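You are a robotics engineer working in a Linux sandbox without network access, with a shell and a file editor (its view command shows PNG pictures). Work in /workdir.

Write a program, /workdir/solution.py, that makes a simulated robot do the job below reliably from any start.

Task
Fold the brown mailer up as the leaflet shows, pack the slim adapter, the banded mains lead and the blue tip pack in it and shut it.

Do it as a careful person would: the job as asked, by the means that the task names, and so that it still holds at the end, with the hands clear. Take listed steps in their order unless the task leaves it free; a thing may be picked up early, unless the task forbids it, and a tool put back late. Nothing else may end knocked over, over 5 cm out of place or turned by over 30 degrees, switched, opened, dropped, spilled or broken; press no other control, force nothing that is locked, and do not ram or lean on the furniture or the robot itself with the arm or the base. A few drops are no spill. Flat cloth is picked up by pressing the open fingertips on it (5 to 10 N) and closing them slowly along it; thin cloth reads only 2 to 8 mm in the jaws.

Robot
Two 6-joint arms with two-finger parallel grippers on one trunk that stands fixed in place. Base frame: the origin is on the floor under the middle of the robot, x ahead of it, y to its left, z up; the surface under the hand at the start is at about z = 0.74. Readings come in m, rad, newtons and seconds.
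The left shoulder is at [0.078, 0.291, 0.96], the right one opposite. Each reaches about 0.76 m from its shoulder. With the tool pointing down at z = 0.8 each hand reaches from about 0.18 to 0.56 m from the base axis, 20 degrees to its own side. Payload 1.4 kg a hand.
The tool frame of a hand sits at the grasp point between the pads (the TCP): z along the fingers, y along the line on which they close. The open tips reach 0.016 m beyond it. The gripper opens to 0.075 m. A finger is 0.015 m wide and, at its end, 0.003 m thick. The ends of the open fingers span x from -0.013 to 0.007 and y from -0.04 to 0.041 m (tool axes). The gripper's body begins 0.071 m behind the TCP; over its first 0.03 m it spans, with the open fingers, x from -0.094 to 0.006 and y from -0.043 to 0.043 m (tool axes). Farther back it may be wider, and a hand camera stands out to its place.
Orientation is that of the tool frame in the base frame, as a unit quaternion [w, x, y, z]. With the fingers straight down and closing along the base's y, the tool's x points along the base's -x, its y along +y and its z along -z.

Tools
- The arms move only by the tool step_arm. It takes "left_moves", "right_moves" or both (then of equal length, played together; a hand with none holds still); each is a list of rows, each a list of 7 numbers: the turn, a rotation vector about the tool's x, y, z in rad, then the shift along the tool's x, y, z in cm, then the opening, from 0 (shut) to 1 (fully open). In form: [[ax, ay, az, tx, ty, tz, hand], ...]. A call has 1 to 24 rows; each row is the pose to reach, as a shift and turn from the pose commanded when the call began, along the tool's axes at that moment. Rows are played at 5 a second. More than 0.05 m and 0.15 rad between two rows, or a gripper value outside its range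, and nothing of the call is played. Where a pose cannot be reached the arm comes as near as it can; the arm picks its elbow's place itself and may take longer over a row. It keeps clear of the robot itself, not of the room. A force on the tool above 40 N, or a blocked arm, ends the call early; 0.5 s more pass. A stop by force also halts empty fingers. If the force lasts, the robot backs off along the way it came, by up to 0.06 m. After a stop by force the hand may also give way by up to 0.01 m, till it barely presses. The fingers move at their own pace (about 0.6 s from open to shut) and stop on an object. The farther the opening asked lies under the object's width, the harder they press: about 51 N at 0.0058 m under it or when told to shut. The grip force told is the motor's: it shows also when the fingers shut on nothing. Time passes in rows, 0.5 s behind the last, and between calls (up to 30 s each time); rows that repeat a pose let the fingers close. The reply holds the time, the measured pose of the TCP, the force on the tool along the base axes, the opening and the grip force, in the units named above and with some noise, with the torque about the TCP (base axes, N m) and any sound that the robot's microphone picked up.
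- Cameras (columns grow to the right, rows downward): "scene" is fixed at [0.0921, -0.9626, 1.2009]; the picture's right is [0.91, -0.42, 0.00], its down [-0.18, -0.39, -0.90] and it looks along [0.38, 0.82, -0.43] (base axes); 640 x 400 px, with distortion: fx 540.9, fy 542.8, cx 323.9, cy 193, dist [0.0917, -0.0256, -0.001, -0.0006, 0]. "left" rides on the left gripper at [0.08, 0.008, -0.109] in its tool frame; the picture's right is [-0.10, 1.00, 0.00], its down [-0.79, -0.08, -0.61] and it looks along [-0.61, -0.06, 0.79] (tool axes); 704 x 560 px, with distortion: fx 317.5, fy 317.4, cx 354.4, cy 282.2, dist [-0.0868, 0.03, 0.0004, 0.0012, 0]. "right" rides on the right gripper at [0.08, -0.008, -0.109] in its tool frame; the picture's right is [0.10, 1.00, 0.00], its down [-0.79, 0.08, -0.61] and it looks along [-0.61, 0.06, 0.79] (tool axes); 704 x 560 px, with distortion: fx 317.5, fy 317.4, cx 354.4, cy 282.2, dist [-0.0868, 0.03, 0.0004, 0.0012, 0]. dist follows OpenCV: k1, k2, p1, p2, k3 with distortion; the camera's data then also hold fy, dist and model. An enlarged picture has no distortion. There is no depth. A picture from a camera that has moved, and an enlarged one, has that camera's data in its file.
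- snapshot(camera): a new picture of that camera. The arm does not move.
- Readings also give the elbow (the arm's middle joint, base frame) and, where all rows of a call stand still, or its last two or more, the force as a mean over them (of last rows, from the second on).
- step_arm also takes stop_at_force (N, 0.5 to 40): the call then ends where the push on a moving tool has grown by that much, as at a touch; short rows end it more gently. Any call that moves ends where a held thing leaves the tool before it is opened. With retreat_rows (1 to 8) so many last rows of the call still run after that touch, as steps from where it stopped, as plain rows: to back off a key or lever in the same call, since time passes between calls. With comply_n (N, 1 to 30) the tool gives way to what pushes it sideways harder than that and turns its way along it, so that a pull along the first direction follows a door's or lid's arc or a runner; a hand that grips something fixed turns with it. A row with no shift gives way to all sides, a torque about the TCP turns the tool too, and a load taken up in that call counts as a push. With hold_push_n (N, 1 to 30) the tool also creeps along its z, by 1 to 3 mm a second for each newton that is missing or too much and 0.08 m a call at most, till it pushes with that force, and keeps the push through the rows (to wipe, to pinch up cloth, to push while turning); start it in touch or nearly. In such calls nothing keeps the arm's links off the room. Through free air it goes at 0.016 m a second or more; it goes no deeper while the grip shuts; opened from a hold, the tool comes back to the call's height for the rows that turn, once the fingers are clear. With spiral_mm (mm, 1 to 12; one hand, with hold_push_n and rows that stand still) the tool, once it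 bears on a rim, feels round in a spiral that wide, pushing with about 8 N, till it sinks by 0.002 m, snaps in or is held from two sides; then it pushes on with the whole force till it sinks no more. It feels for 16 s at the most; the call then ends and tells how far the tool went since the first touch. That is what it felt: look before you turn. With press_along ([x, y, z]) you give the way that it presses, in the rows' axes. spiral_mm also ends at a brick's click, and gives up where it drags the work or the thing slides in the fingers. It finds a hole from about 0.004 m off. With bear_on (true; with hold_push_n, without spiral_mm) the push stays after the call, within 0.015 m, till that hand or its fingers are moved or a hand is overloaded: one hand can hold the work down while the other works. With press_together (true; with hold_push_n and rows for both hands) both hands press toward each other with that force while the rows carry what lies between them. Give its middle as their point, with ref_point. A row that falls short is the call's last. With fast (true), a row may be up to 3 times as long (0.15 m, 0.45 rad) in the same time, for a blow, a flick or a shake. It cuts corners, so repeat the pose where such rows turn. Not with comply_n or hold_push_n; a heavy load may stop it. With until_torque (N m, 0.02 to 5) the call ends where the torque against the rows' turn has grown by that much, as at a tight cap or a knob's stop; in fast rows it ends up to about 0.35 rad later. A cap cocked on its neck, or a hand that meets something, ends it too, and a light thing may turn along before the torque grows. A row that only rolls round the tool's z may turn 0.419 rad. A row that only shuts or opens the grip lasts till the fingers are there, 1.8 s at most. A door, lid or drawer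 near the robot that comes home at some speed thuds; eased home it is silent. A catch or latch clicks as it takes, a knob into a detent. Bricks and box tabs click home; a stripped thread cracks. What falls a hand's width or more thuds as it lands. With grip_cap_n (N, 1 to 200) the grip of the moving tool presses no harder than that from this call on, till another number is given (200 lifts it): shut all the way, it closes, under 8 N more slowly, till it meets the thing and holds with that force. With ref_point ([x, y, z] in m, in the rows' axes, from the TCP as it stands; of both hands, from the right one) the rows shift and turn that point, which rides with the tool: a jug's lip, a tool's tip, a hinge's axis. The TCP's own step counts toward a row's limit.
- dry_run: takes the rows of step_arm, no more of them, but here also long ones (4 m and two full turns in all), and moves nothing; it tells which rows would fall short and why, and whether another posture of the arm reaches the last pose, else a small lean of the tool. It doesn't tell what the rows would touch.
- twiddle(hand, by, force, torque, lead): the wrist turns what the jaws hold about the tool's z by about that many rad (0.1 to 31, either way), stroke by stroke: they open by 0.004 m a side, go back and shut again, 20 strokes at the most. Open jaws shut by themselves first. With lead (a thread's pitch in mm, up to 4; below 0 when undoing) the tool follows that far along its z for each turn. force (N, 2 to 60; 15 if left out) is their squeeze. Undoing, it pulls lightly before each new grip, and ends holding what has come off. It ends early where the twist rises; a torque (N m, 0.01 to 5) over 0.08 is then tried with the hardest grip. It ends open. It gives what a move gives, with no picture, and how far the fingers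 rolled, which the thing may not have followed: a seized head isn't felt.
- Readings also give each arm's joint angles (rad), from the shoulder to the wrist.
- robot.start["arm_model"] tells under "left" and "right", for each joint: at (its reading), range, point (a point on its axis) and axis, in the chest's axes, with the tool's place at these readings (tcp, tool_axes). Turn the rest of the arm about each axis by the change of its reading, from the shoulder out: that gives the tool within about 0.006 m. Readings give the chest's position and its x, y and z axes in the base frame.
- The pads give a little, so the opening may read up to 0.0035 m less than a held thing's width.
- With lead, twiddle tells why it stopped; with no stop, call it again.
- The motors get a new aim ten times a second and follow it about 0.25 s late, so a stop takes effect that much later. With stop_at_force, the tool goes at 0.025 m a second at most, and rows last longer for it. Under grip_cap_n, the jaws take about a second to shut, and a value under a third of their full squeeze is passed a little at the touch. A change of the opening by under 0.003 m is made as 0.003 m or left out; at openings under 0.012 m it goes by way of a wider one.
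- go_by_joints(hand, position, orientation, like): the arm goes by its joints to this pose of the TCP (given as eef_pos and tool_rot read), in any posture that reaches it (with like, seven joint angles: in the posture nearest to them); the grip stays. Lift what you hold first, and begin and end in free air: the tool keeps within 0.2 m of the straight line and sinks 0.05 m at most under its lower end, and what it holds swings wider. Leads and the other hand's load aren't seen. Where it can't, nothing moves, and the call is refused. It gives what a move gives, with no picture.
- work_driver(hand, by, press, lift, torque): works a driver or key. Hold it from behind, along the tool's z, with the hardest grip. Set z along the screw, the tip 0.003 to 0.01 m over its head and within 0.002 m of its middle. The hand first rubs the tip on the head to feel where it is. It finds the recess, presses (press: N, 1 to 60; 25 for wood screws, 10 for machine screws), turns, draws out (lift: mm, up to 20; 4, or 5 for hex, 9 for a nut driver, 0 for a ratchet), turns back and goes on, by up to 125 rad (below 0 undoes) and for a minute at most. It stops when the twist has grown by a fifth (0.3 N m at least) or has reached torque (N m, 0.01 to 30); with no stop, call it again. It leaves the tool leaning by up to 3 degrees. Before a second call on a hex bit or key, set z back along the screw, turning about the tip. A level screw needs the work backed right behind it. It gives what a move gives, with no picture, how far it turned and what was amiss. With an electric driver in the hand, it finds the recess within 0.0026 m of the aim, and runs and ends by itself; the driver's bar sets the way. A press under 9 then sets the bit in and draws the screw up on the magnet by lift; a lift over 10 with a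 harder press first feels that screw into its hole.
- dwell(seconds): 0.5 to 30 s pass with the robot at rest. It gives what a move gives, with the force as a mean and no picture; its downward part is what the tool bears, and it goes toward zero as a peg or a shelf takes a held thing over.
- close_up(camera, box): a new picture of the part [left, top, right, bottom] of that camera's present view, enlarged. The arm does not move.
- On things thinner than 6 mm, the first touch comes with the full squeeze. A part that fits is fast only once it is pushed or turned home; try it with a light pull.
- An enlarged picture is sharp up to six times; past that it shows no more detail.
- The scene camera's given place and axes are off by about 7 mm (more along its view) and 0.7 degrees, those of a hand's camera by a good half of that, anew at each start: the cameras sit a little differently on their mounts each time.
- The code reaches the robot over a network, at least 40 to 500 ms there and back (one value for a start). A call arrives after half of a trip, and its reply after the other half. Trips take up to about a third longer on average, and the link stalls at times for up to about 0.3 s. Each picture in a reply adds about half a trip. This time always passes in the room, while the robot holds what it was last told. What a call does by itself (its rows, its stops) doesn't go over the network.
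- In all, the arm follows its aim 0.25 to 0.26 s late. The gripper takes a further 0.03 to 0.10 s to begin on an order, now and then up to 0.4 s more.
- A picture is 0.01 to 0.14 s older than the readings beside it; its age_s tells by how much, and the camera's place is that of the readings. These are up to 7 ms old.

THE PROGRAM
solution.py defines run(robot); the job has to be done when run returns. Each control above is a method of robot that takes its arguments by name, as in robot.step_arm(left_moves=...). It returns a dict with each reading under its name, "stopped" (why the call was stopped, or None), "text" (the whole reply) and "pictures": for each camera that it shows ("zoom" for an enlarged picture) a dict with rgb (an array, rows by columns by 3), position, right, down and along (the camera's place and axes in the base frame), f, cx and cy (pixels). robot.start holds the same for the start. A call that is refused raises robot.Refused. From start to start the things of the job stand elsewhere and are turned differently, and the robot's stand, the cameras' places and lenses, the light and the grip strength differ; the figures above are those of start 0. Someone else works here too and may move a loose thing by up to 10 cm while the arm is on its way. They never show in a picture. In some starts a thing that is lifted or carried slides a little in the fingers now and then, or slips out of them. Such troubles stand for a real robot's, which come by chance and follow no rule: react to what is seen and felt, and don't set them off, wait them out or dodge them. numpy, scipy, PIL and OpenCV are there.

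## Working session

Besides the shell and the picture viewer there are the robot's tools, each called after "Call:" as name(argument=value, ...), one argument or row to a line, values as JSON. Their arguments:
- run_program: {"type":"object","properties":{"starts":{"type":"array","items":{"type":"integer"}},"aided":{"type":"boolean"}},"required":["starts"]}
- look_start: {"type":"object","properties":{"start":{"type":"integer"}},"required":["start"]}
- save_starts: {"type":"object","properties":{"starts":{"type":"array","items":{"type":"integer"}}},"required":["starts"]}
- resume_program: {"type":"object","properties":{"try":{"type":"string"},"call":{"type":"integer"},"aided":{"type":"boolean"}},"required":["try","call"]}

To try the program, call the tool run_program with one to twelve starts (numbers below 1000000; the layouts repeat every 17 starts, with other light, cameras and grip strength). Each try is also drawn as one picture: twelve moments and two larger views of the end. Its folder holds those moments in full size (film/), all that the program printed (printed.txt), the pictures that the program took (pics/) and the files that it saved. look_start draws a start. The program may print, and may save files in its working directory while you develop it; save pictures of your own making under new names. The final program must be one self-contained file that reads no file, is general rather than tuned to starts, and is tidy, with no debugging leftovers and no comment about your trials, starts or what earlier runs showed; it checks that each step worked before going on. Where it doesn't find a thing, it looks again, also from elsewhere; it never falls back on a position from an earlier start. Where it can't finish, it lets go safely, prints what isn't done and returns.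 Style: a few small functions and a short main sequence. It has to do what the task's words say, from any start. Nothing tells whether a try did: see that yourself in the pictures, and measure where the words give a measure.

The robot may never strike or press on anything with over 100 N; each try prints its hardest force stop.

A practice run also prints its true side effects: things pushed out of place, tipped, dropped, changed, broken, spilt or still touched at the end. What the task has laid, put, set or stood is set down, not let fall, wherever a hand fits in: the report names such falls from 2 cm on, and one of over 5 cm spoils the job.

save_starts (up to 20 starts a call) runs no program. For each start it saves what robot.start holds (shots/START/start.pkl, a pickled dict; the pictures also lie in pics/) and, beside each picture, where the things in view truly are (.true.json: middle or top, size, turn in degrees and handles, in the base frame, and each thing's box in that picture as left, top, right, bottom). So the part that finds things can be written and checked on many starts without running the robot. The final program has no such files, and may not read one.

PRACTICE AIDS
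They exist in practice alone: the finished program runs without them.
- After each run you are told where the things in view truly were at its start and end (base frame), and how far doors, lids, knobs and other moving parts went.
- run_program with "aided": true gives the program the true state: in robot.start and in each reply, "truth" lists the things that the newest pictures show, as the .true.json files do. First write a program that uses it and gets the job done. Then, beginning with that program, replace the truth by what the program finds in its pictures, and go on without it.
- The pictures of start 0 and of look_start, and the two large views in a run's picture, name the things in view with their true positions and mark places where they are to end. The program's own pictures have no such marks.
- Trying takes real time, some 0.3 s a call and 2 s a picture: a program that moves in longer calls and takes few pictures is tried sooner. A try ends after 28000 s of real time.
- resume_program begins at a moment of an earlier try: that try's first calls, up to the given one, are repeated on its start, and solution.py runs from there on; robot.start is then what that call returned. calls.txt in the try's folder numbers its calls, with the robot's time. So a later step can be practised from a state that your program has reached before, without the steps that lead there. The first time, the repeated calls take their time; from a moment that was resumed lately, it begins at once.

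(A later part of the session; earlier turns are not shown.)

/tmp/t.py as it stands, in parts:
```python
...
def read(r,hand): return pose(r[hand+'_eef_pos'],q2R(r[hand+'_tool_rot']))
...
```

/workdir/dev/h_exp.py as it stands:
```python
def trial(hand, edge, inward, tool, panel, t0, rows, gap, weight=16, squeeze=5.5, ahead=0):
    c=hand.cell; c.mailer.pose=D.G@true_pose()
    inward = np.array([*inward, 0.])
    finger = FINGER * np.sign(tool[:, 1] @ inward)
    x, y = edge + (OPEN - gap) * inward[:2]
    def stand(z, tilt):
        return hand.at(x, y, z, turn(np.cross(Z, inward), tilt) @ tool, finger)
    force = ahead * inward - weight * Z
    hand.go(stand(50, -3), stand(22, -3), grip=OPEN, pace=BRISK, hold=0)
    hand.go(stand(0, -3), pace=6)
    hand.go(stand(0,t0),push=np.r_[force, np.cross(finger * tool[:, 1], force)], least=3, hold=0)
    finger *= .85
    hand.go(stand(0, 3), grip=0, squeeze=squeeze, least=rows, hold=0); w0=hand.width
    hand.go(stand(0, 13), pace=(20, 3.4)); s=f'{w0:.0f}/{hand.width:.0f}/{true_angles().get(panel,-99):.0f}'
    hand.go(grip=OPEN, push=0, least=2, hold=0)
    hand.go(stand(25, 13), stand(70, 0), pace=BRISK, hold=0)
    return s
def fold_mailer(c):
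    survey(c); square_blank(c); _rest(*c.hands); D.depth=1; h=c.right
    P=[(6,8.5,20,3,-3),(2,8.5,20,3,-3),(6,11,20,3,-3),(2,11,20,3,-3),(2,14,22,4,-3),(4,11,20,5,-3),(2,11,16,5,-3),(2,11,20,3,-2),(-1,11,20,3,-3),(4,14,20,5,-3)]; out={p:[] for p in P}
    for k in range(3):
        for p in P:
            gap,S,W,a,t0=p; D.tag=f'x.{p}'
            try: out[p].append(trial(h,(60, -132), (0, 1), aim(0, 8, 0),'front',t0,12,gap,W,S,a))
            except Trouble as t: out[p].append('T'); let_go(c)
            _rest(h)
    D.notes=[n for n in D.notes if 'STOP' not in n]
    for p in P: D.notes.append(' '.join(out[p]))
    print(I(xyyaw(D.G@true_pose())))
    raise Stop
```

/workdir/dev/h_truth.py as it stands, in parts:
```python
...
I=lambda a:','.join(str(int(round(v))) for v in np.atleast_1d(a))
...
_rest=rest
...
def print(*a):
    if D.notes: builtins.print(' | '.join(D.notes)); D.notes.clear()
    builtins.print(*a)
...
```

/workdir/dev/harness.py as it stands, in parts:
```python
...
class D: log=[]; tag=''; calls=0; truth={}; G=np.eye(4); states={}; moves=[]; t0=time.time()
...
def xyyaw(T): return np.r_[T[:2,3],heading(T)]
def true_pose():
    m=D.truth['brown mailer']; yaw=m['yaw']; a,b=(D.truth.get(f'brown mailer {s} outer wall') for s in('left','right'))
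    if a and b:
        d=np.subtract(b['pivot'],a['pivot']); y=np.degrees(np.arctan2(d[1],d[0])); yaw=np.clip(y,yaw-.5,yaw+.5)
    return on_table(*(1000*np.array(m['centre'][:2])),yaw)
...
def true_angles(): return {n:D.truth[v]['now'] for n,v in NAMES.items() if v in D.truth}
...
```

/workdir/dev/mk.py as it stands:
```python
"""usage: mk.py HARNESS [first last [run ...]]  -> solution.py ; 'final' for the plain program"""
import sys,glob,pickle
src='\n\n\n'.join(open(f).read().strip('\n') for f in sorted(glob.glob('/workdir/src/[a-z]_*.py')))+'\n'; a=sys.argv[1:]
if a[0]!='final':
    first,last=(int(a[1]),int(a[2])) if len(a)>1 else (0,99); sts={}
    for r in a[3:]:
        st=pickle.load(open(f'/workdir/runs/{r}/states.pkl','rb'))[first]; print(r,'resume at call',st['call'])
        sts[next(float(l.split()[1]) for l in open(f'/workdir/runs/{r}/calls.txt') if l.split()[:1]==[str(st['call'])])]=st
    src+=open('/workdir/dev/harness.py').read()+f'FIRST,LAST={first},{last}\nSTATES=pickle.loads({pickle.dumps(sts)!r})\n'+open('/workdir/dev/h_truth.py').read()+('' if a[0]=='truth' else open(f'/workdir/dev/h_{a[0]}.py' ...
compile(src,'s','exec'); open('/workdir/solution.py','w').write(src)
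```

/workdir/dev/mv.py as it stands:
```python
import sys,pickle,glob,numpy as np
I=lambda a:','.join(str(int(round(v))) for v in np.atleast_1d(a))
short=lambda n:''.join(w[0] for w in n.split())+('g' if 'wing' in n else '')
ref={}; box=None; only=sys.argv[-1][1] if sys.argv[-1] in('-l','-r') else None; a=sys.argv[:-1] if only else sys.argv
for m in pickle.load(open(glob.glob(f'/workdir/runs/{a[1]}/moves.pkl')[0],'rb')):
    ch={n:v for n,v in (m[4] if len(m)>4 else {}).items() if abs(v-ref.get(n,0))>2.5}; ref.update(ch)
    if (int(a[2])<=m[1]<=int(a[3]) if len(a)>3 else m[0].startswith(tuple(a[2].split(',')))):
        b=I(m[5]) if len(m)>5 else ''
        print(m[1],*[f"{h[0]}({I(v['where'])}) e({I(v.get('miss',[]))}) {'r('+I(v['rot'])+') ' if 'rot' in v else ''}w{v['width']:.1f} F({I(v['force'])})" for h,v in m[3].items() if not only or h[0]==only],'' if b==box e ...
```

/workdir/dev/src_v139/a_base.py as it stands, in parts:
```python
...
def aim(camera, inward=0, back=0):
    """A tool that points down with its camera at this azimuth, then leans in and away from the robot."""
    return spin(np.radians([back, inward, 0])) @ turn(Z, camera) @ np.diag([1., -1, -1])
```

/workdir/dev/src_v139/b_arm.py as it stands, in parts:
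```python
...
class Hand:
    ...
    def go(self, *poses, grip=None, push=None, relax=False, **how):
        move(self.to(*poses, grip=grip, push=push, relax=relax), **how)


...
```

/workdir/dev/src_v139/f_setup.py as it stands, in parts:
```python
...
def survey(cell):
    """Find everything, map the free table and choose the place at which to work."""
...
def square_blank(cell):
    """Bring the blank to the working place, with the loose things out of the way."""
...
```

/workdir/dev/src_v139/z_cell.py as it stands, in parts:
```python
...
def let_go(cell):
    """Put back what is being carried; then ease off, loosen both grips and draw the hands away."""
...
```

Call:
run_program(
  starts=[51,26,31,32,17,30],
  aided=true,
)

```text
start 51: the program ran to its end; ended at 353 s after 214 calls; force stops 1, the hardest at 40 N; side effects: none; picture: runs/144_start51/film.png
truly, at the start (base frame, m): brown mailer middle [0.366, -0.027, 0.741], turned -78.0 degrees; slim adapter middle [0.411, 0.278, 0.753], turned -7.0 degrees; brown mailer inside top [0.37, -0.026, 0.743], turned -78.0 degrees; banded mains lead middle [0.544, 0.354, 0.749], turned -165.0 degrees; blue tip pack middle [0.369, -0.336, 0.749], turned -59.0 degrees; brown mailer right outer wall middle [0.395, -0.161, 0.741], turned to 0.0 degrees (shut 90.0, open 0.0); brown mailer right wall top middle [0.403, -0.197, 0.741], turned to 0.0 degrees (shut 90.0, open 0.0); brown mailer right front ear middle [0.299, -0.173, 0.741], turned to -0.0 degrees (shut 90.0, open 0.0); brown mailer right inner wall middle [0.411, -0.233, 0.741], turned to 0.0 degrees (shut 90.0, open 0.0); brown mailer left inner wall middle [0.321, 0.18, 0.741], turned to 0.0 degrees (shut 90.0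, open 0.0); brown mailer left wall top middle [0.328, 0.144, 0.741], turned to 0.0 degrees (shut 90.0, open 0.0); brown mailer right back ear middle [0.488, -0.132, 0.741], turned to 0.0 degrees (shut 90.0, open 0.0); brown mailer left outer wall middle [0.336, 0.108, 0.741], turned to 0.0 degrees (shut 90.0, open 0.0); brown mailer front wall middle [0.27, -0.047, 0.741], turned to 0.0 degrees (shut 90.0, open 0.0); brown mailer left back ear middle [0.433, 0.12, 0.741], turned to 0.0 degrees (shut 90.0, open 0.0); brown mailer back wall middle [0.462, -0.006, 0.741], turned to -0.0 degrees (shut 90.0, open 0.0)
truly, at the end (base frame, m): brown mailer middle [0.379, 0.041, 0.741], turned -89.0 degrees; slim adapter middle [0.351, 0.476, 0.753], turned -31.0 degrees; brown mailer inside top [0.383, 0.041, 0.743], turned -89.0 degrees; banded mains lead middle [0.544, 0.354, 0.749], turned -165.0 degrees; blue tip pack middle [0.377, -0.41, 0.749], turned -91.0 degrees; brown mailer right front ear middle [0.298, -0.084, 0.773], turned to -35.4 degrees (shut 90.0, open 0.0); brown mailer left front ear middle [0.294, 0.163, 0.773], turned to -35.4 degrees (shut 90.0, open 0.0); brown mailer left inner wall middle [0.375, 0.252, 0.749], turned to 14.4 degrees (shut 90.0, open 0.0); brown mailer right inner wall middle [0.383, -0.17, 0.75], turned to 15.7 degrees (shut 90.0, open 0.0); brown mailer right wall top middle [0.382, -0.134, 0.742], turned to -1.0 degrees (shut 90.0, open 0.0); brown mailer left wall top middle [0.376, 0.216, 0.742], turned to -0.9 degrees (shut 90.0, open 0.0); brown mailer right outer wall middle [0.381, -0.097, 0.742], turned to 0.1 degrees (shut 90.0, open 0.0); brown mailer left outer wall middle [0.377, 0.178, 0.742], turned to 0.1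 degrees (shut 90.0, open 0.0); brown mailer front wall middle [0.313, 0.04, 0.775], turned to 86.5 degrees (shut 90.0, open 0.0); brown mailer right back ear middle [0.478, -0.085, 0.751], turned to 18.7 degrees (shut 90.0, open 0.0); brown mailer left back ear middle [0.473, 0.17, 0.751], turned to 19.3 degrees (shut 90.0, open 0.0)
truly, parts that move: brown mailer right outer wall turns from 90 (shut) to 0 (open) degrees: 0 at the start, -0.1 to 0.5 on the way, 0.1 at the end; brown mailer right wall top turns from 90 (shut) to 0 (open) degrees: 0 at the start, -1.4 to 1.7 on the way, -1 at the end; brown mailer right front ear turns from 90 (shut) to 0 (open) degrees: -0 at the start, -73.1 to 0.1 on the way, -35.4 at the end; brown mailer right inner wall turns from 90 (shut) to 0 (open) degrees: 0 at the start, 0 to 41.2 on the way, 15.7 at the end; brown mailer left inner wall turns from 90 (shut) to 0 (open) degrees: 0 at the start, 0 to 42.1 on the way, 14.4 at the end; brown mailer left wall top turns from 90 (shut) to 0 (open) degrees: 0 at the start, -1.2 to 0.6 on the way, -0.9 at the end; brown mailer right back ear turns from 90 (shut) to 0 (open) degrees: 0 at the start, 0 to 47.1 on the way, 18.7 at the end; brown mailer left outer wall turns from 90 (shut) to 0 (open) degrees: 0 at the start, -0.1 to 0.2 on the way, 0.1 at the end
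cal 0.5 | set adapter 29 180,-25,15,0 ok off 2,3,180 tilt0 | set pack 45 180,0,15,0 ok off 4,-3,180 tilt0 | drag -55,24,-13 | cal 0.7 | drag -25,0,1 | cal 0.6
station 372,40 at 374,34,-91 gauge -7,-8,-2 [8, 10, 10]
2 riw16 | 3 rbe9 | 3#1 rbe16 | 4 liw14 | 5 lbe12 | 5#1 lbe20 | STOP 162 10 (right hand): the force on the tool passed its limit
prise_front: stopped in row 10 (right hand): the force on the tool passed its limit at 40 N (the readings are from after the stop); the commanded pose is now the measured one
6 f8 | 7 f42 | 7#1 f86 rfe-35 lfe-34
t 353 calls 214 real 513

start 26: the program ran to its end; ended at 309 s after 199 calls; force stops 0; side effects: none; picture: runs/144_start26/film.png
truly, at the start (base frame, m): brown mailer middle [0.352, -0.076, 0.741], turned -104.0 degrees; slim adapter middle [0.37, 0.348, 0.753], turned -65.0 degrees; brown mailer inside top [0.356, -0.077, 0.743], turned -104.0 degrees; banded mains lead middle [0.645, 0.092, 0.749], turned 14.0 degrees; blue tip pack middle [0.432, -0.449, 0.749], turned -12.0 degrees; brown mailer right outer wall middle [0.319, -0.21, 0.741], turned to 0.0 degrees (shut 90.0, open 0.0); brown mailer right back ear middle [0.415, -0.225, 0.741], turned to 0.0 degrees (shut 90.0, open 0.0); brown mailer right wall top middle [0.31, -0.246, 0.741], turned to 0.0 degrees (shut 90.0, open 0.0); brown mailer back wall middle [0.447, -0.1, 0.741], turned to -0.0 degrees (shut 90.0, open 0.0); brown mailer right front ear middle [0.227, -0.178, 0.741], turned to -0.0 degrees (shut 90.0, open 0.0); brown mailer right inner wall middle [0.301, -0.282, 0.741], turned to 0.0 degrees (shut 90.0, open 0.0); brown mailer front wall middle [0.257, -0.053, 0.741], turned to 0.0 degrees (shut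 90.0, open 0.0); brown mailer right lid wing middle [0.514, -0.237, 0.741], turned to 0.0 degrees (shut 90.0, open 0.0); brown mailer left front ear middle [0.289, 0.072, 0.741], turned to -0.0 degrees (shut 90.0, open 0.0); brown mailer lid middle [0.541, -0.123, 0.741], turned to -0.0 degrees (shut 90.0, open 0.0); brown mailer left outer wall middle [0.385, 0.057, 0.741], turned to 0.0 degrees (shut 90.0, open 0.0)
truly, at the end (base frame, m): brown mailer middle [0.385, -0.01, 0.741], turned -92.0 degrees; slim adapter middle [0.511, 0.333, 0.753], turned -60.0 degrees; brown mailer inside top [0.389, -0.01, 0.743], turned -92.0 degrees; banded mains lead middle [0.349, 0.435, 0.749], turned -30.0 degrees; blue tip pack middle [0.432, -0.449, 0.749], turned -12.0 degrees; brown mailer right front ear middle [0.297, -0.13, 0.773], turned to -36.9 degrees (shut 90.0, open 0.0); brown mailer left front ear middle [0.306, 0.116, 0.773], turned to -36.9 degrees (shut 90.0, open 0.0); brown mailer right inner wall middle [0.378, -0.22, 0.75], turned to 14.7 degrees (shut 90.0, open 0.0); brown mailer left inner wall middle [0.392, 0.201, 0.749], turned to 14.3 degrees (shut 90.0, open 0.0); brown mailer right wall top middle [0.379, -0.185, 0.742], turned to -0.5 degrees (shut 90.0, open 0.0); brown mailer right outer wall middle [0.38, -0.147, 0.742], turned to 0.1 degrees (shut 90.0, open 0.0); brown mailer left wall top middle [0.391, 0.165, 0.742], turned to -0.8 degrees (shut 90.0, open 0.0); brown mailer left outer wall middle [0.39, 0.128, 0.742], turned to 0.1 degrees (shut 90.0, open 0.0); brown mailer right back ear middle [0.477, -0.14, 0.751], turned to 20.2 degrees (shut 90.0, open 0.0); brown mailer front wall middle [0.319, -0.007, 0.775], turned to 86.2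 degrees (shut 90.0, open 0.0); brown mailer left back ear middle [0.486, 0.115, 0.749], turned to 14.9 degrees (shut 90.0, open 0.0)
truly, parts that move: brown mailer right outer wall turns from 90 (shut) to 0 (open) degrees: 0 at the start, -0.1 to 0.2 on the way, 0.1 at the end; brown mailer right back ear turns from 90 (shut) to 0 (open) degrees: 0 at the start, 0 to 49.2 on the way, 20.2 at the end; brown mailer right wall top turns from 90 (shut) to 0 (open) degrees: 0 at the start, -0.6 to 3.3 on the way, -0.5 at the end; brown mailer back wall turns from 90 (shut) to 0 (open) degrees: -0 at the start, -0.1 to 0.2 on the way, 0 at the end; brown mailer right front ear turns from 90 (shut) to 0 (open) degrees: -0 at the start, -77.1 to -0 on the way, -36.9 at the end; brown mailer right inner wall turns from 90 (shut) to 0 (open) degrees: 0 at the start, 0 to 40.6 on the way, 14.7 at the end; brown mailer front wall turns from 90 (shut) to 0 (open) degrees: 0 at the start, 0 to 161.1 on the way, 86.2 at the end; brown mailer right lid wing turns from 90 (shut) to 0 (open) degrees: 0 at the start, 0 to 0.3 on the way, 0.3 at the end
cal 0.5 | set adapter 29 180,-25,15,0 ok off -6,4,-179 tilt0 | STOP 41 7 (left hand): the held thing left the tool; the comman
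park: stopped in row 7 (left hand): the held thing left the tool; the commanded pose is now the measured one
set lead 71 0,-25,15,0 ok off -2,-6,0 tilt0 | drag -81,10,14 | cal 0.7
station 385,0 at 389,-9,-92 gauge 5,0,0 [8, 10]
2 riw14 | 3 f-4 rbe10 | 3#1 f0 rbe20 | 4 liw15 | 5 lbe16 | 6 f12 | 7 f41 | 7#1 f86 rfe-37 lfe-36
t 309 calls 199 real 453

start 31: the program ran to its end; ended at 372 s after 199 calls; force stops 2, the hardest at 40 N; side effects: none; picture: runs/144_start31/film.png
truly, at the start (base frame, m): brown mailer middle [0.412, 0.002, 0.741], turned -98.0 degrees; slim adapter middle [0.333, 0.317, 0.753], turned -158.0 degrees; brown mailer inside top [0.416, 0.001, 0.743], turned -98.0 degrees; banded mains lead middle [0.585, 0.225, 0.749], turned 165.0 degrees; blue tip pack middle [0.345, -0.379, 0.749], turned 79.0 degrees; brown mailer right front ear middle [0.299, -0.113, 0.741], turned to -0.0 degrees (shut 90.0, open 0.0); brown mailer front wall middle [0.315, 0.015, 0.741], turned to 0.0 degrees (shut 90.0, open 0.0); brown mailer right outer wall middle [0.394, -0.135, 0.741], turned to 0.0 degrees (shut 90.0, open 0.0); brown mailer left front ear middle [0.333, 0.142, 0.741], turned to -0.0 degrees (shut 90.0, open 0.0); brown mailer right wall top middle [0.389, -0.172, 0.741], turned to 0.0 degrees (shut 90.0, open 0.0); brown mailer right inner wall middle [0.384, -0.208, 0.741], turned to 0.0 degrees (shut 90.0, open 0.0); brown mailer left outer wall middle [0.43, 0.138, 0.741], turned to 0.0 degrees (shut 90.0, open 0.0); brown mailer left wall top middle [0.436, 0.175, 0.741], turned to 0.0 degrees (shut 90.0, open 0.0); brown mailer left inner wall middle [0.44, 0.211, 0.741], turned to 0.0 degrees (shut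 90.0, open 0.0); brown mailer right back ear middle [0.491, -0.139, 0.741], turned to 0.0 degrees (shut 90.0, open 0.0); brown mailer back wall middle [0.509, -0.012, 0.741], turned to -0.0 degrees (shut 90.0, open 0.0)
truly, at the end (base frame, m): brown mailer middle [0.403, 0.034, 0.741], turned -90.0 degrees; slim adapter middle [0.286, 0.4, 0.753], turned -90.0 degrees; brown mailer inside top [0.407, 0.034, 0.743], turned -90.0 degrees; banded mains lead middle [0.266, 0.516, 0.749], turned -176.0 degrees; blue tip pack middle [0.345, -0.379, 0.749], turned 79.0 degrees; brown mailer left front ear middle [0.322, 0.158, 0.774], turned to -37.2 degrees (shut 90.0, open 0.0); brown mailer right front ear middle [0.32, -0.088, 0.774], turned to -37.2 degrees (shut 90.0, open 0.0); brown mailer right inner wall middle [0.402, -0.176, 0.751], turned to 16.3 degrees (shut 90.0, open 0.0); brown mailer left inner wall middle [0.404, 0.245, 0.75], turned to 15.8 degrees (shut 90.0, open 0.0); brown mailer left wall top middle [0.404, 0.209, 0.742], turned to -0.9 degrees (shut 90.0, open 0.0); brown mailer right wall top middle [0.402, -0.141, 0.742], turned to -0.7 degrees (shut 90.0, open 0.0); brown mailer left outer wall middle [0.404, 0.172, 0.742], turned to 0.1 degrees (shut 90.0, open 0.0); brown mailer right outer wall middle [0.402, -0.103, 0.742], turned to 0.1 degrees (shut 90.0, open 0.0); brown mailer front wall middle [0.338, 0.035, 0.775], turned to 88.4 degrees (shut 90.0, open 0.0); brown mailer left back ear middle [0.501, 0.162, 0.748], turned to 13.3 degrees (shut 90.0, open 0.0); brown mailer right back ear middle [0.499, -0.093, 0.752], turned to 21.0 degrees (shut 90.0, open 0.0)
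truly, parts that move: brown mailer right front ear turns from 90 (shut) to 0 (open) degrees: -0 at the start, -76.4 to 0.5 on the way, -37.2 at the end; brown mailer front wall turns from 90 (shut) to 0 (open) degrees: 0 at the start, 0 to 160.9 on the way, 88.4 at the end; brown mailer right outer wall turns from 90 (shut) to 0 (open) degrees: 0 at the start, -0.1 to 0.5 on the way, 0.1 at the end; brown mailer left front ear turns from 90 (shut) to 0 (open) degrees: -0 at the start, -76.4 to -0 on the way, -37.2 at the end; brown mailer right wall top turns from 90 (shut) to 0 (open) degrees: 0 at the start, -1 to 1.8 on the way, -0.7 at the end; brown mailer right inner wall turns from 90 (shut) to 0 (open) degrees: 0 at the start, 0 to 41.9 on the way, 16.3 at the end; brown mailer left outer wall turns from 90 (shut) to 0 (open) degrees: 0 at the start, -0.1 to 0.2 on the way, 0.1 at the end; brown mailer left wall top turns from 90 (shut) to 0 (open) degrees: 0 at the start, -1.4 to 2.8 on the way, -0.9 at the end
cal 0.6 | set adapter 29 0,0,15,0 ok off -7,-2,-180 tilt0 | set lead 45 180,-25,15,0 ok off 2,3,4 tilt0 | drag -34,-39,8 | cal 0.7
station 372,40 at 381,46,-90 gauge -9,11,1 [8, 10]
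2 riw16 | 3 rbe11 | 3#1 rbe20 | 4 liw17 | 5 f-3 lbe14 | STOP 126 4 (right hand): the force on the tool passed its limit 
prise_front: stopped in row 4 (right hand): the force on the tool passed its limit at 40 N (the readings are from after the stop); the commanded pose is now the measured one
6 f0 | STOP 139 4 (right hand): the force on the tool passed its limit 
prise_front: stopped in row 4 (right hand): the force on the tool passed its limit at 40 N (the readings are from after the stop); the commanded pose is now the measured one
6#1 f1 moved 0,9,1 | 6#2 f10 | 7 f43 | 7#1 f88 rfe-37 lfe-36
t 371 calls 199 real 551

start 32: the program ran to its end; ended at 327 s after 208 calls; force stops 1, the hardest at 40 N; side effects: none; picture: runs/144_start32/film.png
truly, at the start (base frame, m): brown mailer middle [0.364, 0.13, 0.741], turned -119.0 degrees; slim adapter middle [0.307, 0.48, 0.753], turned -176.0 degrees; brown mailer inside top [0.367, 0.128, 0.743], turned -119.0 degrees; banded mains lead middle [0.466, 0.464, 0.749], turned 108.0 degrees; blue tip pack middle [0.368, -0.137, 0.749], turned 19.0 degrees; brown mailer right outer wall middle [0.297, 0.009, 0.741], turned to 0.0 degrees (shut 90.0, open 0.0); brown mailer right front ear middle [0.217, 0.064, 0.741], turned to -0.0 degrees (shut 90.0, open 0.0); brown mailer right wall top middle [0.279, -0.023, 0.741], turned to 0.0 degrees (shut 90.0, open 0.0); brown mailer right inner wall middle [0.261, -0.056, 0.741], turned to 0.0 degrees (shut 90.0, open 0.0); brown mailer front wall middle [0.278, 0.177, 0.741], turned to 0.0 degrees (shut 90.0, open 0.0); brown mailer right back ear middle [0.386, -0.03, 0.741], turned to 0.0 degrees (shut 90.0, open 0.0); brown mailer back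 wall middle [0.45, 0.082, 0.741], turned to -0.0 degrees (shut 90.0, open 0.0); brown mailer left front ear middle [0.341, 0.289, 0.741], turned to -0.0 degrees (shut 90.0, open 0.0); brown mailer right lid wing middle [0.478, -0.067, 0.741], turned to 0.0 degrees (shut 90.0, open 0.0); brown mailer left outer wall middle [0.43, 0.25, 0.741], turned to 0.0 degrees (shut 90.0, open 0.0); brown mailer left wall top middle [0.448, 0.283, 0.741], turned to 0.0 degrees (shut 90.0, open 0.0)
truly, at the end (base frame, m): brown mailer middle [0.364, 0.082, 0.741], turned -91.0 degrees; slim adapter middle [0.304, 0.531, 0.753], turned -90.0 degrees; brown mailer inside top [0.368, 0.082, 0.743], turned -91.0 degrees; banded mains lead middle [0.54, 0.369, 0.749], turned -33.0 degrees; blue tip pack middle [0.384, -0.358, 0.749], turned 0.0 degrees; brown mailer left front ear middle [0.283, 0.207, 0.773], turned to -36.5 degrees (shut 90.0, open 0.0); brown mailer right front ear middle [0.279, -0.039, 0.773], turned to -36.5 degrees (shut 90.0, open 0.0); brown mailer right inner wall middle [0.361, -0.128, 0.75], turned to 14.7 degrees (shut 90.0, open 0.0); brown mailer left inner wall middle [0.368, 0.293, 0.749], turned to 13.8 degrees (shut 90.0, open 0.0); brown mailer right wall top middle [0.361, -0.093, 0.742], turned to -0.5 degrees (shut 90.0, open 0.0); brown mailer left wall top middle [0.367, 0.257, 0.742], turned to -0.8 degrees (shut 90.0, open 0.0); brown mailer right outer wall middle [0.362, -0.055, 0.742], turned to 0.1 degrees (shut 90.0, open 0.0); brown mailer left outer wall middle [0.367, 0.22, 0.742], turned to 0.1 degrees (shut 90.0, open 0.0); brown mailer front wall middle [0.298, 0.083, 0.775], turned to 85.7 degrees (shut 90.0, open 0.0); brown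 mailer right back ear middle [0.459, -0.047, 0.749], turned to 14.8 degrees (shut 90.0, open 0.0); brown mailer left back ear middle [0.463, 0.209, 0.748], turned to 13.4 degrees (shut 90.0, open 0.0)
truly, parts that move: brown mailer right outer wall turns from 90 (shut) to 0 (open) degrees: 0 at the start, -0.1 to 0.5 on the way, 0.1 at the end; brown mailer right front ear turns from 90 (shut) to 0 (open) degrees: -0 at the start, -76.5 to -0 on the way, -36.5 at the end; brown mailer right wall top turns from 90 (shut) to 0 (open) degrees: 0 at the start, -0.6 to 3.2 on the way, -0.5 at the end; brown mailer right inner wall turns from 90 (shut) to 0 (open) degrees: 0 at the start, 0 to 40.5 on the way, 14.7 at the end; brown mailer front wall turns from 90 (shut) to 0 (open) degrees: 0 at the start, 0 to 160.9 on the way, 85.7 at the end; brown mailer right back ear turns from 90 (shut) to 0 (open) degrees: 0 at the start, -0.1 to 37.9 on the way, 14.8 at the end; brown mailer back wall turns from 90 (shut) to 0 (open) degrees: -0 at the start, -0.1 to 0.1 on the way, 0 at the end; brown mailer left front ear turns from 90 (shut) to 0 (open) degrees: -0 at the start, -76.5 to 0.1 on the way, -36.5 at the end
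cal 0.3 | set adapter 29 0,-25,15,0 ok off -2,1,180 tilt0 | set lead 45 0,-25,15,0 ok off -3,-7,-3 tilt0 | set pack 61 0,0,15,0 ok off -5,1,0 tilt0 | drag 46,23,29 | cal 0.6 | drag 11,1,5 | cal 0.5
station 365,80 at 368,83,-91 gauge 4,2,0 [8, 10, 10]
2 riw14 | 3 rbe14 | 4 liw14 | 5 lbe14 | STOP 158 10 (right hand): the force on the tool passed its limit
prise_front: stopped in row 10 (right hand): the force on the tool passed its limit at 40 N (the readings are from after the stop); the commanded pose is now the measured one
6 f14 | 7 f41 | 7#1 f85 rfe-36 lfe-36
t 326 calls 208 real 491

start 17: the program ran to its end; ended at 385 s after 224 calls; force stops 0; side effects: none; picture: runs/144_start17/film.png
truly, at the start (base frame, m): brown mailer middle [0.366, -0.027, 0.741], turned -78.0 degrees; slim adapter middle [0.411, 0.278, 0.753], turned -7.0 degrees; brown mailer inside top [0.37, -0.026, 0.743], turned -78.0 degrees; banded mains lead middle [0.544, 0.354, 0.749], turned -165.0 degrees; blue tip pack middle [0.369, -0.336, 0.749], turned -59.0 degrees; brown mailer right front ear middle [0.299, -0.173, 0.741], turned to -0.0 degrees (shut 90.0, open 0.0); brown mailer front wall middle [0.27, -0.047, 0.741], turned to 0.0 degrees (shut 90.0, open 0.0); brown mailer right outer wall middle [0.395, -0.161, 0.741], turned to 0.0 degrees (shut 90.0, open 0.0); brown mailer right wall top middle [0.403, -0.197, 0.741], turned to 0.0 degrees (shut 90.0, open 0.0); brown mailer left wall top middle [0.328, 0.144, 0.741], turned to 0.0 degrees (shut 90.0, open 0.0); brown mailer left inner wall middle [0.321, 0.18, 0.741], turned to 0.0 degrees (shut 90.0, open 0.0); brown mailer left outer wall middle [0.336, 0.108, 0.741], turned to 0.0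 degrees (shut 90.0, open 0.0); brown mailer right inner wall middle [0.411, -0.233, 0.741], turned to 0.0 degrees (shut 90.0, open 0.0); brown mailer left front ear middle [0.244, 0.079, 0.741], turned to -0.0 degrees (shut 90.0, open 0.0); brown mailer right back ear middle [0.488, -0.132, 0.741], turned to 0.0 degrees (shut 90.0, open 0.0); brown mailer left back ear middle [0.433, 0.12, 0.741], turned to 0.0 degrees (shut 90.0, open 0.0)
truly, at the end (base frame, m): brown mailer middle [0.388, 0.02, 0.741], turned -90.0 degrees; slim adapter middle [0.345, 0.455, 0.753], turned 90.0 degrees; brown mailer inside top [0.392, 0.02, 0.743], turned -90.0 degrees; banded mains lead middle [0.561, 0.283, 0.749], turned 116.0 degrees; blue tip pack middle [0.382, -0.433, 0.749], turned -92.0 degrees; brown mailer right front ear middle [0.306, -0.104, 0.773], turned to -36.0 degrees (shut 90.0, open 0.0); brown mailer left front ear middle [0.304, 0.142, 0.773], turned to -36.0 degrees (shut 90.0, open 0.0); brown mailer left inner wall middle [0.387, 0.23, 0.75], turned to 16.2 degrees (shut 90.0, open 0.0); brown mailer right inner wall middle [0.389, -0.191, 0.749], turned to 14.5 degrees (shut 90.0, open 0.0); brown mailer right wall top middle [0.389, -0.155, 0.742], turned to -0.9 degrees (shut 90.0, open 0.0); brown mailer left wall top middle [0.387, 0.195, 0.742], turned to -0.8 degrees (shut 90.0, open 0.0); brown mailer right outer wall middle [0.389, -0.118, 0.742], turned to 0.1 degrees (shut 90.0, open 0.0); brown mailer left outer wall middle [0.387, 0.157, 0.742], turned to 0.1 degrees (shut 90.0, open 0.0); brown mailer front wall middle [0.322, 0.019, 0.775], turned to 86.5 degrees (shut 90.0, open 0.0); brown mailer right back ear middle [0.485, -0.107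, 0.75], turned to 17.0 degrees (shut 90.0, open 0.0); brown mailer left back ear middle [0.484, 0.147, 0.751], turned to 20.1 degrees (shut 90.0, open 0.0)
truly, parts that move: brown mailer right front ear turns from 90 (shut) to 0 (open) degrees: -0 at the start, -75.2 to -0 on the way, -36 at the end; brown mailer front wall turns from 90 (shut) to 0 (open) degrees: 0 at the start, 0 to 160.7 on the way, 86.5 at the end; brown mailer right outer wall turns from 90 (shut) to 0 (open) degrees: 0 at the start, -0.1 to 0.6 on the way, 0.1 at the end; brown mailer right wall top turns from 90 (shut) to 0 (open) degrees: 0 at the start, -1.2 to 2.1 on the way, -0.9 at the end; brown mailer left wall top turns from 90 (shut) to 0 (open) degrees: 0 at the start, -0.8 to 1.3 on the way, -0.8 at the end; brown mailer left inner wall turns from 90 (shut) to 0 (open) degrees: 0 at the start, 0 to 42.5 on the way, 16.2 at the end; brown mailer left outer wall turns from 90 (shut) to 0 (open) degrees: 0 at the start, -0.1 to 0.2 on the way, 0.1 at the end; brown mailer right inner wall turns from 90 (shut) to 0 (open) degrees: 0 at the start, 0 to 40.8 on the way, 14.5 at the end
cal 0.9 | set adapter 29 180,-25,15,0 ok off 0,-5,-178 tilt0 | set lead 45 0,-25,15,0 ok off 0,-6,178 tilt0 | set pack 61 180,0,15,0 ok off 6,-6,-180 tilt0 | drag -26,25,-15 | cal 0.6 | drag -28,5,3 | cal 0.7
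station 380,20 at 381,14,-91 gauge -7,-9,-2 [8, 10, 10]
2 riw15 | 3 rbe6 | 3#1 rbe16 | 4 liw16 | 5 lbe12 | 5#1 lbe21 | 6 f10 | 7 f42 | 7#1 f86 rfe-35 lfe-36
t 384 calls 224 real 599

start 30: the program ran to its end; ended at 336 s after 200 calls; force stops 0; side effects: none; picture: runs/144_start30/film.png
truly, at the start (base frame, m): brown mailer middle [0.297, -0.024, 0.741], turned -91.0 degrees; slim adapter middle [0.301, 0.319, 0.753], turned 126.0 degrees; brown mailer inside top [0.301, -0.024, 0.743], turned -91.0 degrees; banded mains lead middle [0.508, 0.231, 0.749], turned 143.0 degrees; blue tip pack middle [0.233, -0.379, 0.749], turned -117.0 degrees; brown mailer right outer wall middle [0.295, -0.162, 0.741], turned to 0.0 degrees (shut 90.0, open 0.0); brown mailer right wall top middle [0.295, -0.199, 0.741], turned to 0.0 degrees (shut 90.0, open 0.0); brown mailer left wall top middle [0.299, 0.151, 0.741], turned to 0.0 degrees (shut 90.0, open 0.0); brown mailer left back ear middle [0.395, 0.104, 0.741], turned to 0.0 degrees (shut 90.0, open 0.0); brown mailer left inner wall middle [0.299, 0.187, 0.741], turned to 0.0 degrees (shut 90.0, open 0.0); brown mailer left outer wall middle [0.298, 0.113, 0.741], turned to 0.0 degrees (shut 90.0, open 0.0); brown mailer right back ear middle [0.392, -0.154, 0.741], turned to 0.0 degrees (shut 90.0, open 0.0); brown mailer right inner wall middle [0.295, -0.236, 0.741], turned to 0.0 degrees (shut 90.0, open 0.0); brown mailer right front ear middle [0.199, -0.152, 0.741], turned to -0.0 degrees (shut 90.0, open 0.0); brown mailer back wall middle [0.395, -0.025, 0.741], turned to -0.0 degrees (shut 90.0, open 0.0); brown mailer left lid wing middle [0.493, 0.091, 0.741], turned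 to 0.0 degrees (shut 90.0, open 0.0)
truly, at the end (base frame, m): brown mailer middle [0.373, 0.075, 0.741], turned -90.0 degrees; slim adapter middle [0.287, 0.437, 0.753], turned -89.0 degrees; brown mailer inside top [0.377, 0.075, 0.743], turned -90.0 degrees; blue tip pack middle [0.333, -0.372, 0.749], turned -60.0 degrees; brown mailer right front ear middle [0.29, -0.049, 0.773], turned to -35.6 degrees (shut 90.0, open 0.0); brown mailer left front ear middle [0.289, 0.198, 0.773], turned to -35.6 degrees (shut 90.0, open 0.0); brown mailer left inner wall middle [0.372, 0.285, 0.75], turned to 15.8 degrees (shut 90.0, open 0.0); brown mailer right inner wall middle [0.373, -0.136, 0.75], turned to 14.6 degrees (shut 90.0, open 0.0); brown mailer right wall top middle [0.373, -0.1, 0.742], turned to -0.7 degrees (shut 90.0, open 0.0); brown mailer left wall top middle [0.372, 0.25, 0.742], turned to -0.8 degrees (shut 90.0, open 0.0); brown mailer right outer wall middle [0.373, -0.063, 0.742], turned to 0.1 degrees (shut 90.0, open 0.0); brown mailer left outer wall middle [0.372, 0.212, 0.742], turned to 0.1 degrees (shut 90.0, open 0.0); brown mailer front wall middle [0.306, 0.075, 0.775], turned to 85.7 degrees (shut 90.0, open 0.0); brown mailer right back ear middle [0.47, -0.053, 0.748], turned to 13.4 degrees (shut 90.0, open 0.0); brown mailer left back ear middle [0.469, 0.203, 0.747], turned to 11.5 degrees (shut 90.0, open 0.0); brown mailer back wall middle [0.471, 0.075, 0.741], turned to 0.0 degrees (shut 90.0, open 0.0)
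truly, parts that move: brown mailer right outer wall turns from 90 (shut) to 0 (open) degrees: 0 at the start, -0.1 to 0.1 on the way, 0.1 at the end; brown mailer right wall top turns from 90 (shut) to 0 (open) degrees: 0 at the start, -0.8 to 3.4 on the way, -0.7 at the end; brown mailer left wall top turns from 90 (shut) to 0 (open) degrees: 0 at the start, -1 to 1.7 on the way, -0.8 at the end; brown mailer left back ear turns from 90 (shut) to 0 (open) degrees: 0 at the start, -0.1 to 38.9 on the way, 11.5 at the end; brown mailer left inner wall turns from 90 (shut) to 0 (open) degrees: 0 at the start, 0 to 42.1 on the way, 15.8 at the end; brown mailer left outer wall turns from 90 (shut) to 0 (open) degrees: 0 at the start, -0.1 to 0.2 on the way, 0.1 at the end; brown mailer right back ear turns from 90 (shut) to 0 (open) degrees: 0 at the start, -0.1 to 37.8 on the way, 13.4 at the end; brown mailer right inner wall turns from 90 (shut) to 0 (open) degrees: 0 at the start, 0 to 40.4 on the way, 14.6 at the end
cal 0.6 | set adapter 29 180,0,15,0 ok off 1,1,1 tilt0 | set lead 45 180,-25,15,0 ok off 1,0,4 tilt0 | set pack 61 270,0,-15,0 ok off 1,-2,-180 tilt0 | drag -104,74,0 | cal 0.8 | drag -13,2,-1 | cal 0.7
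station 365,80 at 366,76,-90 gauge -6,0,0 [8, 10, 10]
2 riw15 | 3 rbe12 | 4 liw18 | 5 lbe13 | 6 f13 | 7 f45 | 7#1 f86 rfe-35 lfe-36
t 335 calls 200 real 501
```

```bash
cd /workdir; for s in 51 31 32 26 17 30; do echo == $s; python3 dev/mv.py 144_start$s 6. -r | cut -c1-100 | awk '{split($2,a,/[(,)]/); if (a[4]<30 && NR>1) print}' | grep -v 'w74.* F(.*,[0-9])'; done
```

```text
== 51
160 r(60,-102,1) e(0,-3,3) r(-1,0,0) w74.8 F(-5,1,22) 
161 r(61,-99,6) e(0,-6,4) r(-1,0,0) w71.1 F(-8,0,21) [0,-3,0] f6
162 r(59,-93,24) e() w63.6 F(6,4,3) [0,-1,0] f9
163 r(60,-92,23) e(0,1,-2) r(0,0,0) w51.8 F(3,2,0) [0,-2,0]
164 r(61,-98,28) e(2,-6,4) r(-1,-1,0) w71.7 F(3,3,2) 
== 31
125 r(64,-100,3) e(4,-2,5) r(-1,-1,0) w74.5 F(0,0,24) 
126 r(64,-100,5) e() w67.1 F(-2,0,4) [0,-2,0]
127 r(63,-101,6) e(0,-1,1) r(0,0,0) w56.0 F(0,0,0) [-1,2,0]
137 r(61,-102,5) e(1,-1,7) r(0,-1,0) w74.5 F(0,0,11) 
138 r(62,-103,3) e(2,-1,5) r(-1,0,0) w74.3 F(0,0,26) 
139 r(62,-101,5) e() w64.6 F(-2,0,6) [0,-2,0]
140 r(61,-102,6) e(0,-1,1) r(0,0,0) w52.7 F(-1,-1,1) [0,3,0]
141 r(61,-103,6) e(0,-2,1) r(0,0,0) w72.4 F(0,0,0) [-1,8,1]
149 r(65,-109,19) e(5,-4,-2) r(-1,-1,0) w75.1 F(0,0,2) [0,-1,0]
150 r(61,-105,5) e(1,-1,7) r(0,-1,0) w74.9 F(1,0,10) 
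151 r(63,-105,3) e(3,-1,5) r(0,0,0) w74.9 F(1,0,24) 
152 r(63,-103,6) e(3,-5,4) r(-1,-1,0) w62.5 F(-7,-2,22) [1,-2,-1] f5
153 r(63,-93,20) e(3,0,3) r(0,-1,1) w62.5 F(-8,-3,20)  f35
== 32
155 r(61,-101,5) e(1,-2,7) r(0,0,0) w74.5 F(0,-1,10) 
156 r(62,-100,4) e(2,-2,5) r(-1,0,0) w74.5 F(1,1,23) 
157 r(63,-99,6) e(2,-7,5) r(-1,-1,0) w68.3 F(-8,-2,22) [0,-3,0] f6
158 r(62,-92,26) e() w60.5 F(-1,0,4) [0,0,0] f36
159 r(60,-90,25) e(-3,2,-1) r(0,1,0) w38.0 F(0,0,1)  f13
160 r(59,-90,25) e(-3,2,-1) r(1,1,0) w58.0 F(2,2,1) 
== 26
150 r(61,-99,5) e(1,-1,7) r(0,0,0) w74.9 F(-1,0,10) 
151 r(62,-99,4) e(2,-1,6) r(0,0,0) w74.9 F(0,1,25) 
152 r(62,-98,7) e(2,-6,5) r(-1,-1,0) w68.9 F(-8,-1,24) [0,-2,-1] f7
153 r(62,-89,21) e(2,-1,4) r(0,-1,0) w64.0 F(-8,0,21) [0,0,0] f36
== 17
175 r(61,-100,5) e(1,-1,7) r(0,0,0) w75.0 F(0,0,10) 
176 r(61,-102,3) e(1,-3,4) r(-1,0,0) w74.8 F(-1,0,25) 
177 r(62,-100,6) e(1,-8,4) r(-1,-1,0) w68.9 F(-7,1,22) [0,-3,0] f6
178 r(63,-91,20) e(3,-3,2) r(0,-1,0) w64.1 F(-7,-1,20) [1,-2,-1] f36
== 30
152 r(60,-100,5) e(0,-2,7) r(0,0,0) w74.8 F(1,0,10) 
153 r(62,-100,2) e(2,-2,4) r(-1,0,0) w74.8 F(0,0,24) 
154 r(62,-99,5) e(2,-7,3) r(-1,-1,0) w68.4 F(-8,-1,23) [1,-3,0] f6
155 r(61,-85,15) e(1,2,-2) r(0,0,0) w49.8 F(-6,0,18) [1,-1,0] f11
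```

```bash
cd /workdir; python3 - <<'E'
s=open('dev/h_exp.py').read(); i=s.index('def fold_mailer')
s=s[:i].replace("hand.go(stand(0, 13), pace=(20, 3.4)); s=f'{w0:.0f}/{hand.width:.0f}/{true_angles().get(panel,-99):.0f}'","hand.go(stand(0, 4), hold=2); s=f'{hand.width:.0f}'").replace("stand(25, 13)","stand(25, 4)").replace("stand(50, -3), stand(22, -3)","stand(50, t0), stand(22, t0)").replace("stand(0, -3), pace=6","stand(0, t0), pace=6")+'''def fold_mailer(c):
    survey(c); square_blank(c); _rest(*c.hands); D.depth=1; h=c.right
    P=[(g,12,20,4,t) for g in (4,6) for t in (-3,-4,-5)]; out={p:[] for p in P}
    for k in range(6):
        for p in P:
            gap,S,W,a,t0=p; D.tag=f'x.{p}'
            try: out[p].append(trial(h,(60, -132), (0, 1), aim(0, 8, 0),'front',t0,6-2*t0,gap,W,S,a))
            except Trouble as t: out[p].append('T'); let_go(c)
            _rest(h)
    D.notes=[]
    for p in P: D.notes.append(' '.join(out[p]))
    print(I(xyyaw(D.G@true_pose())))
    raise Stop
'''
open('dev/h_exp.py','w').write(s)
E
python3 dev/mk.py exp 0 7
```

```text
(no output)
```

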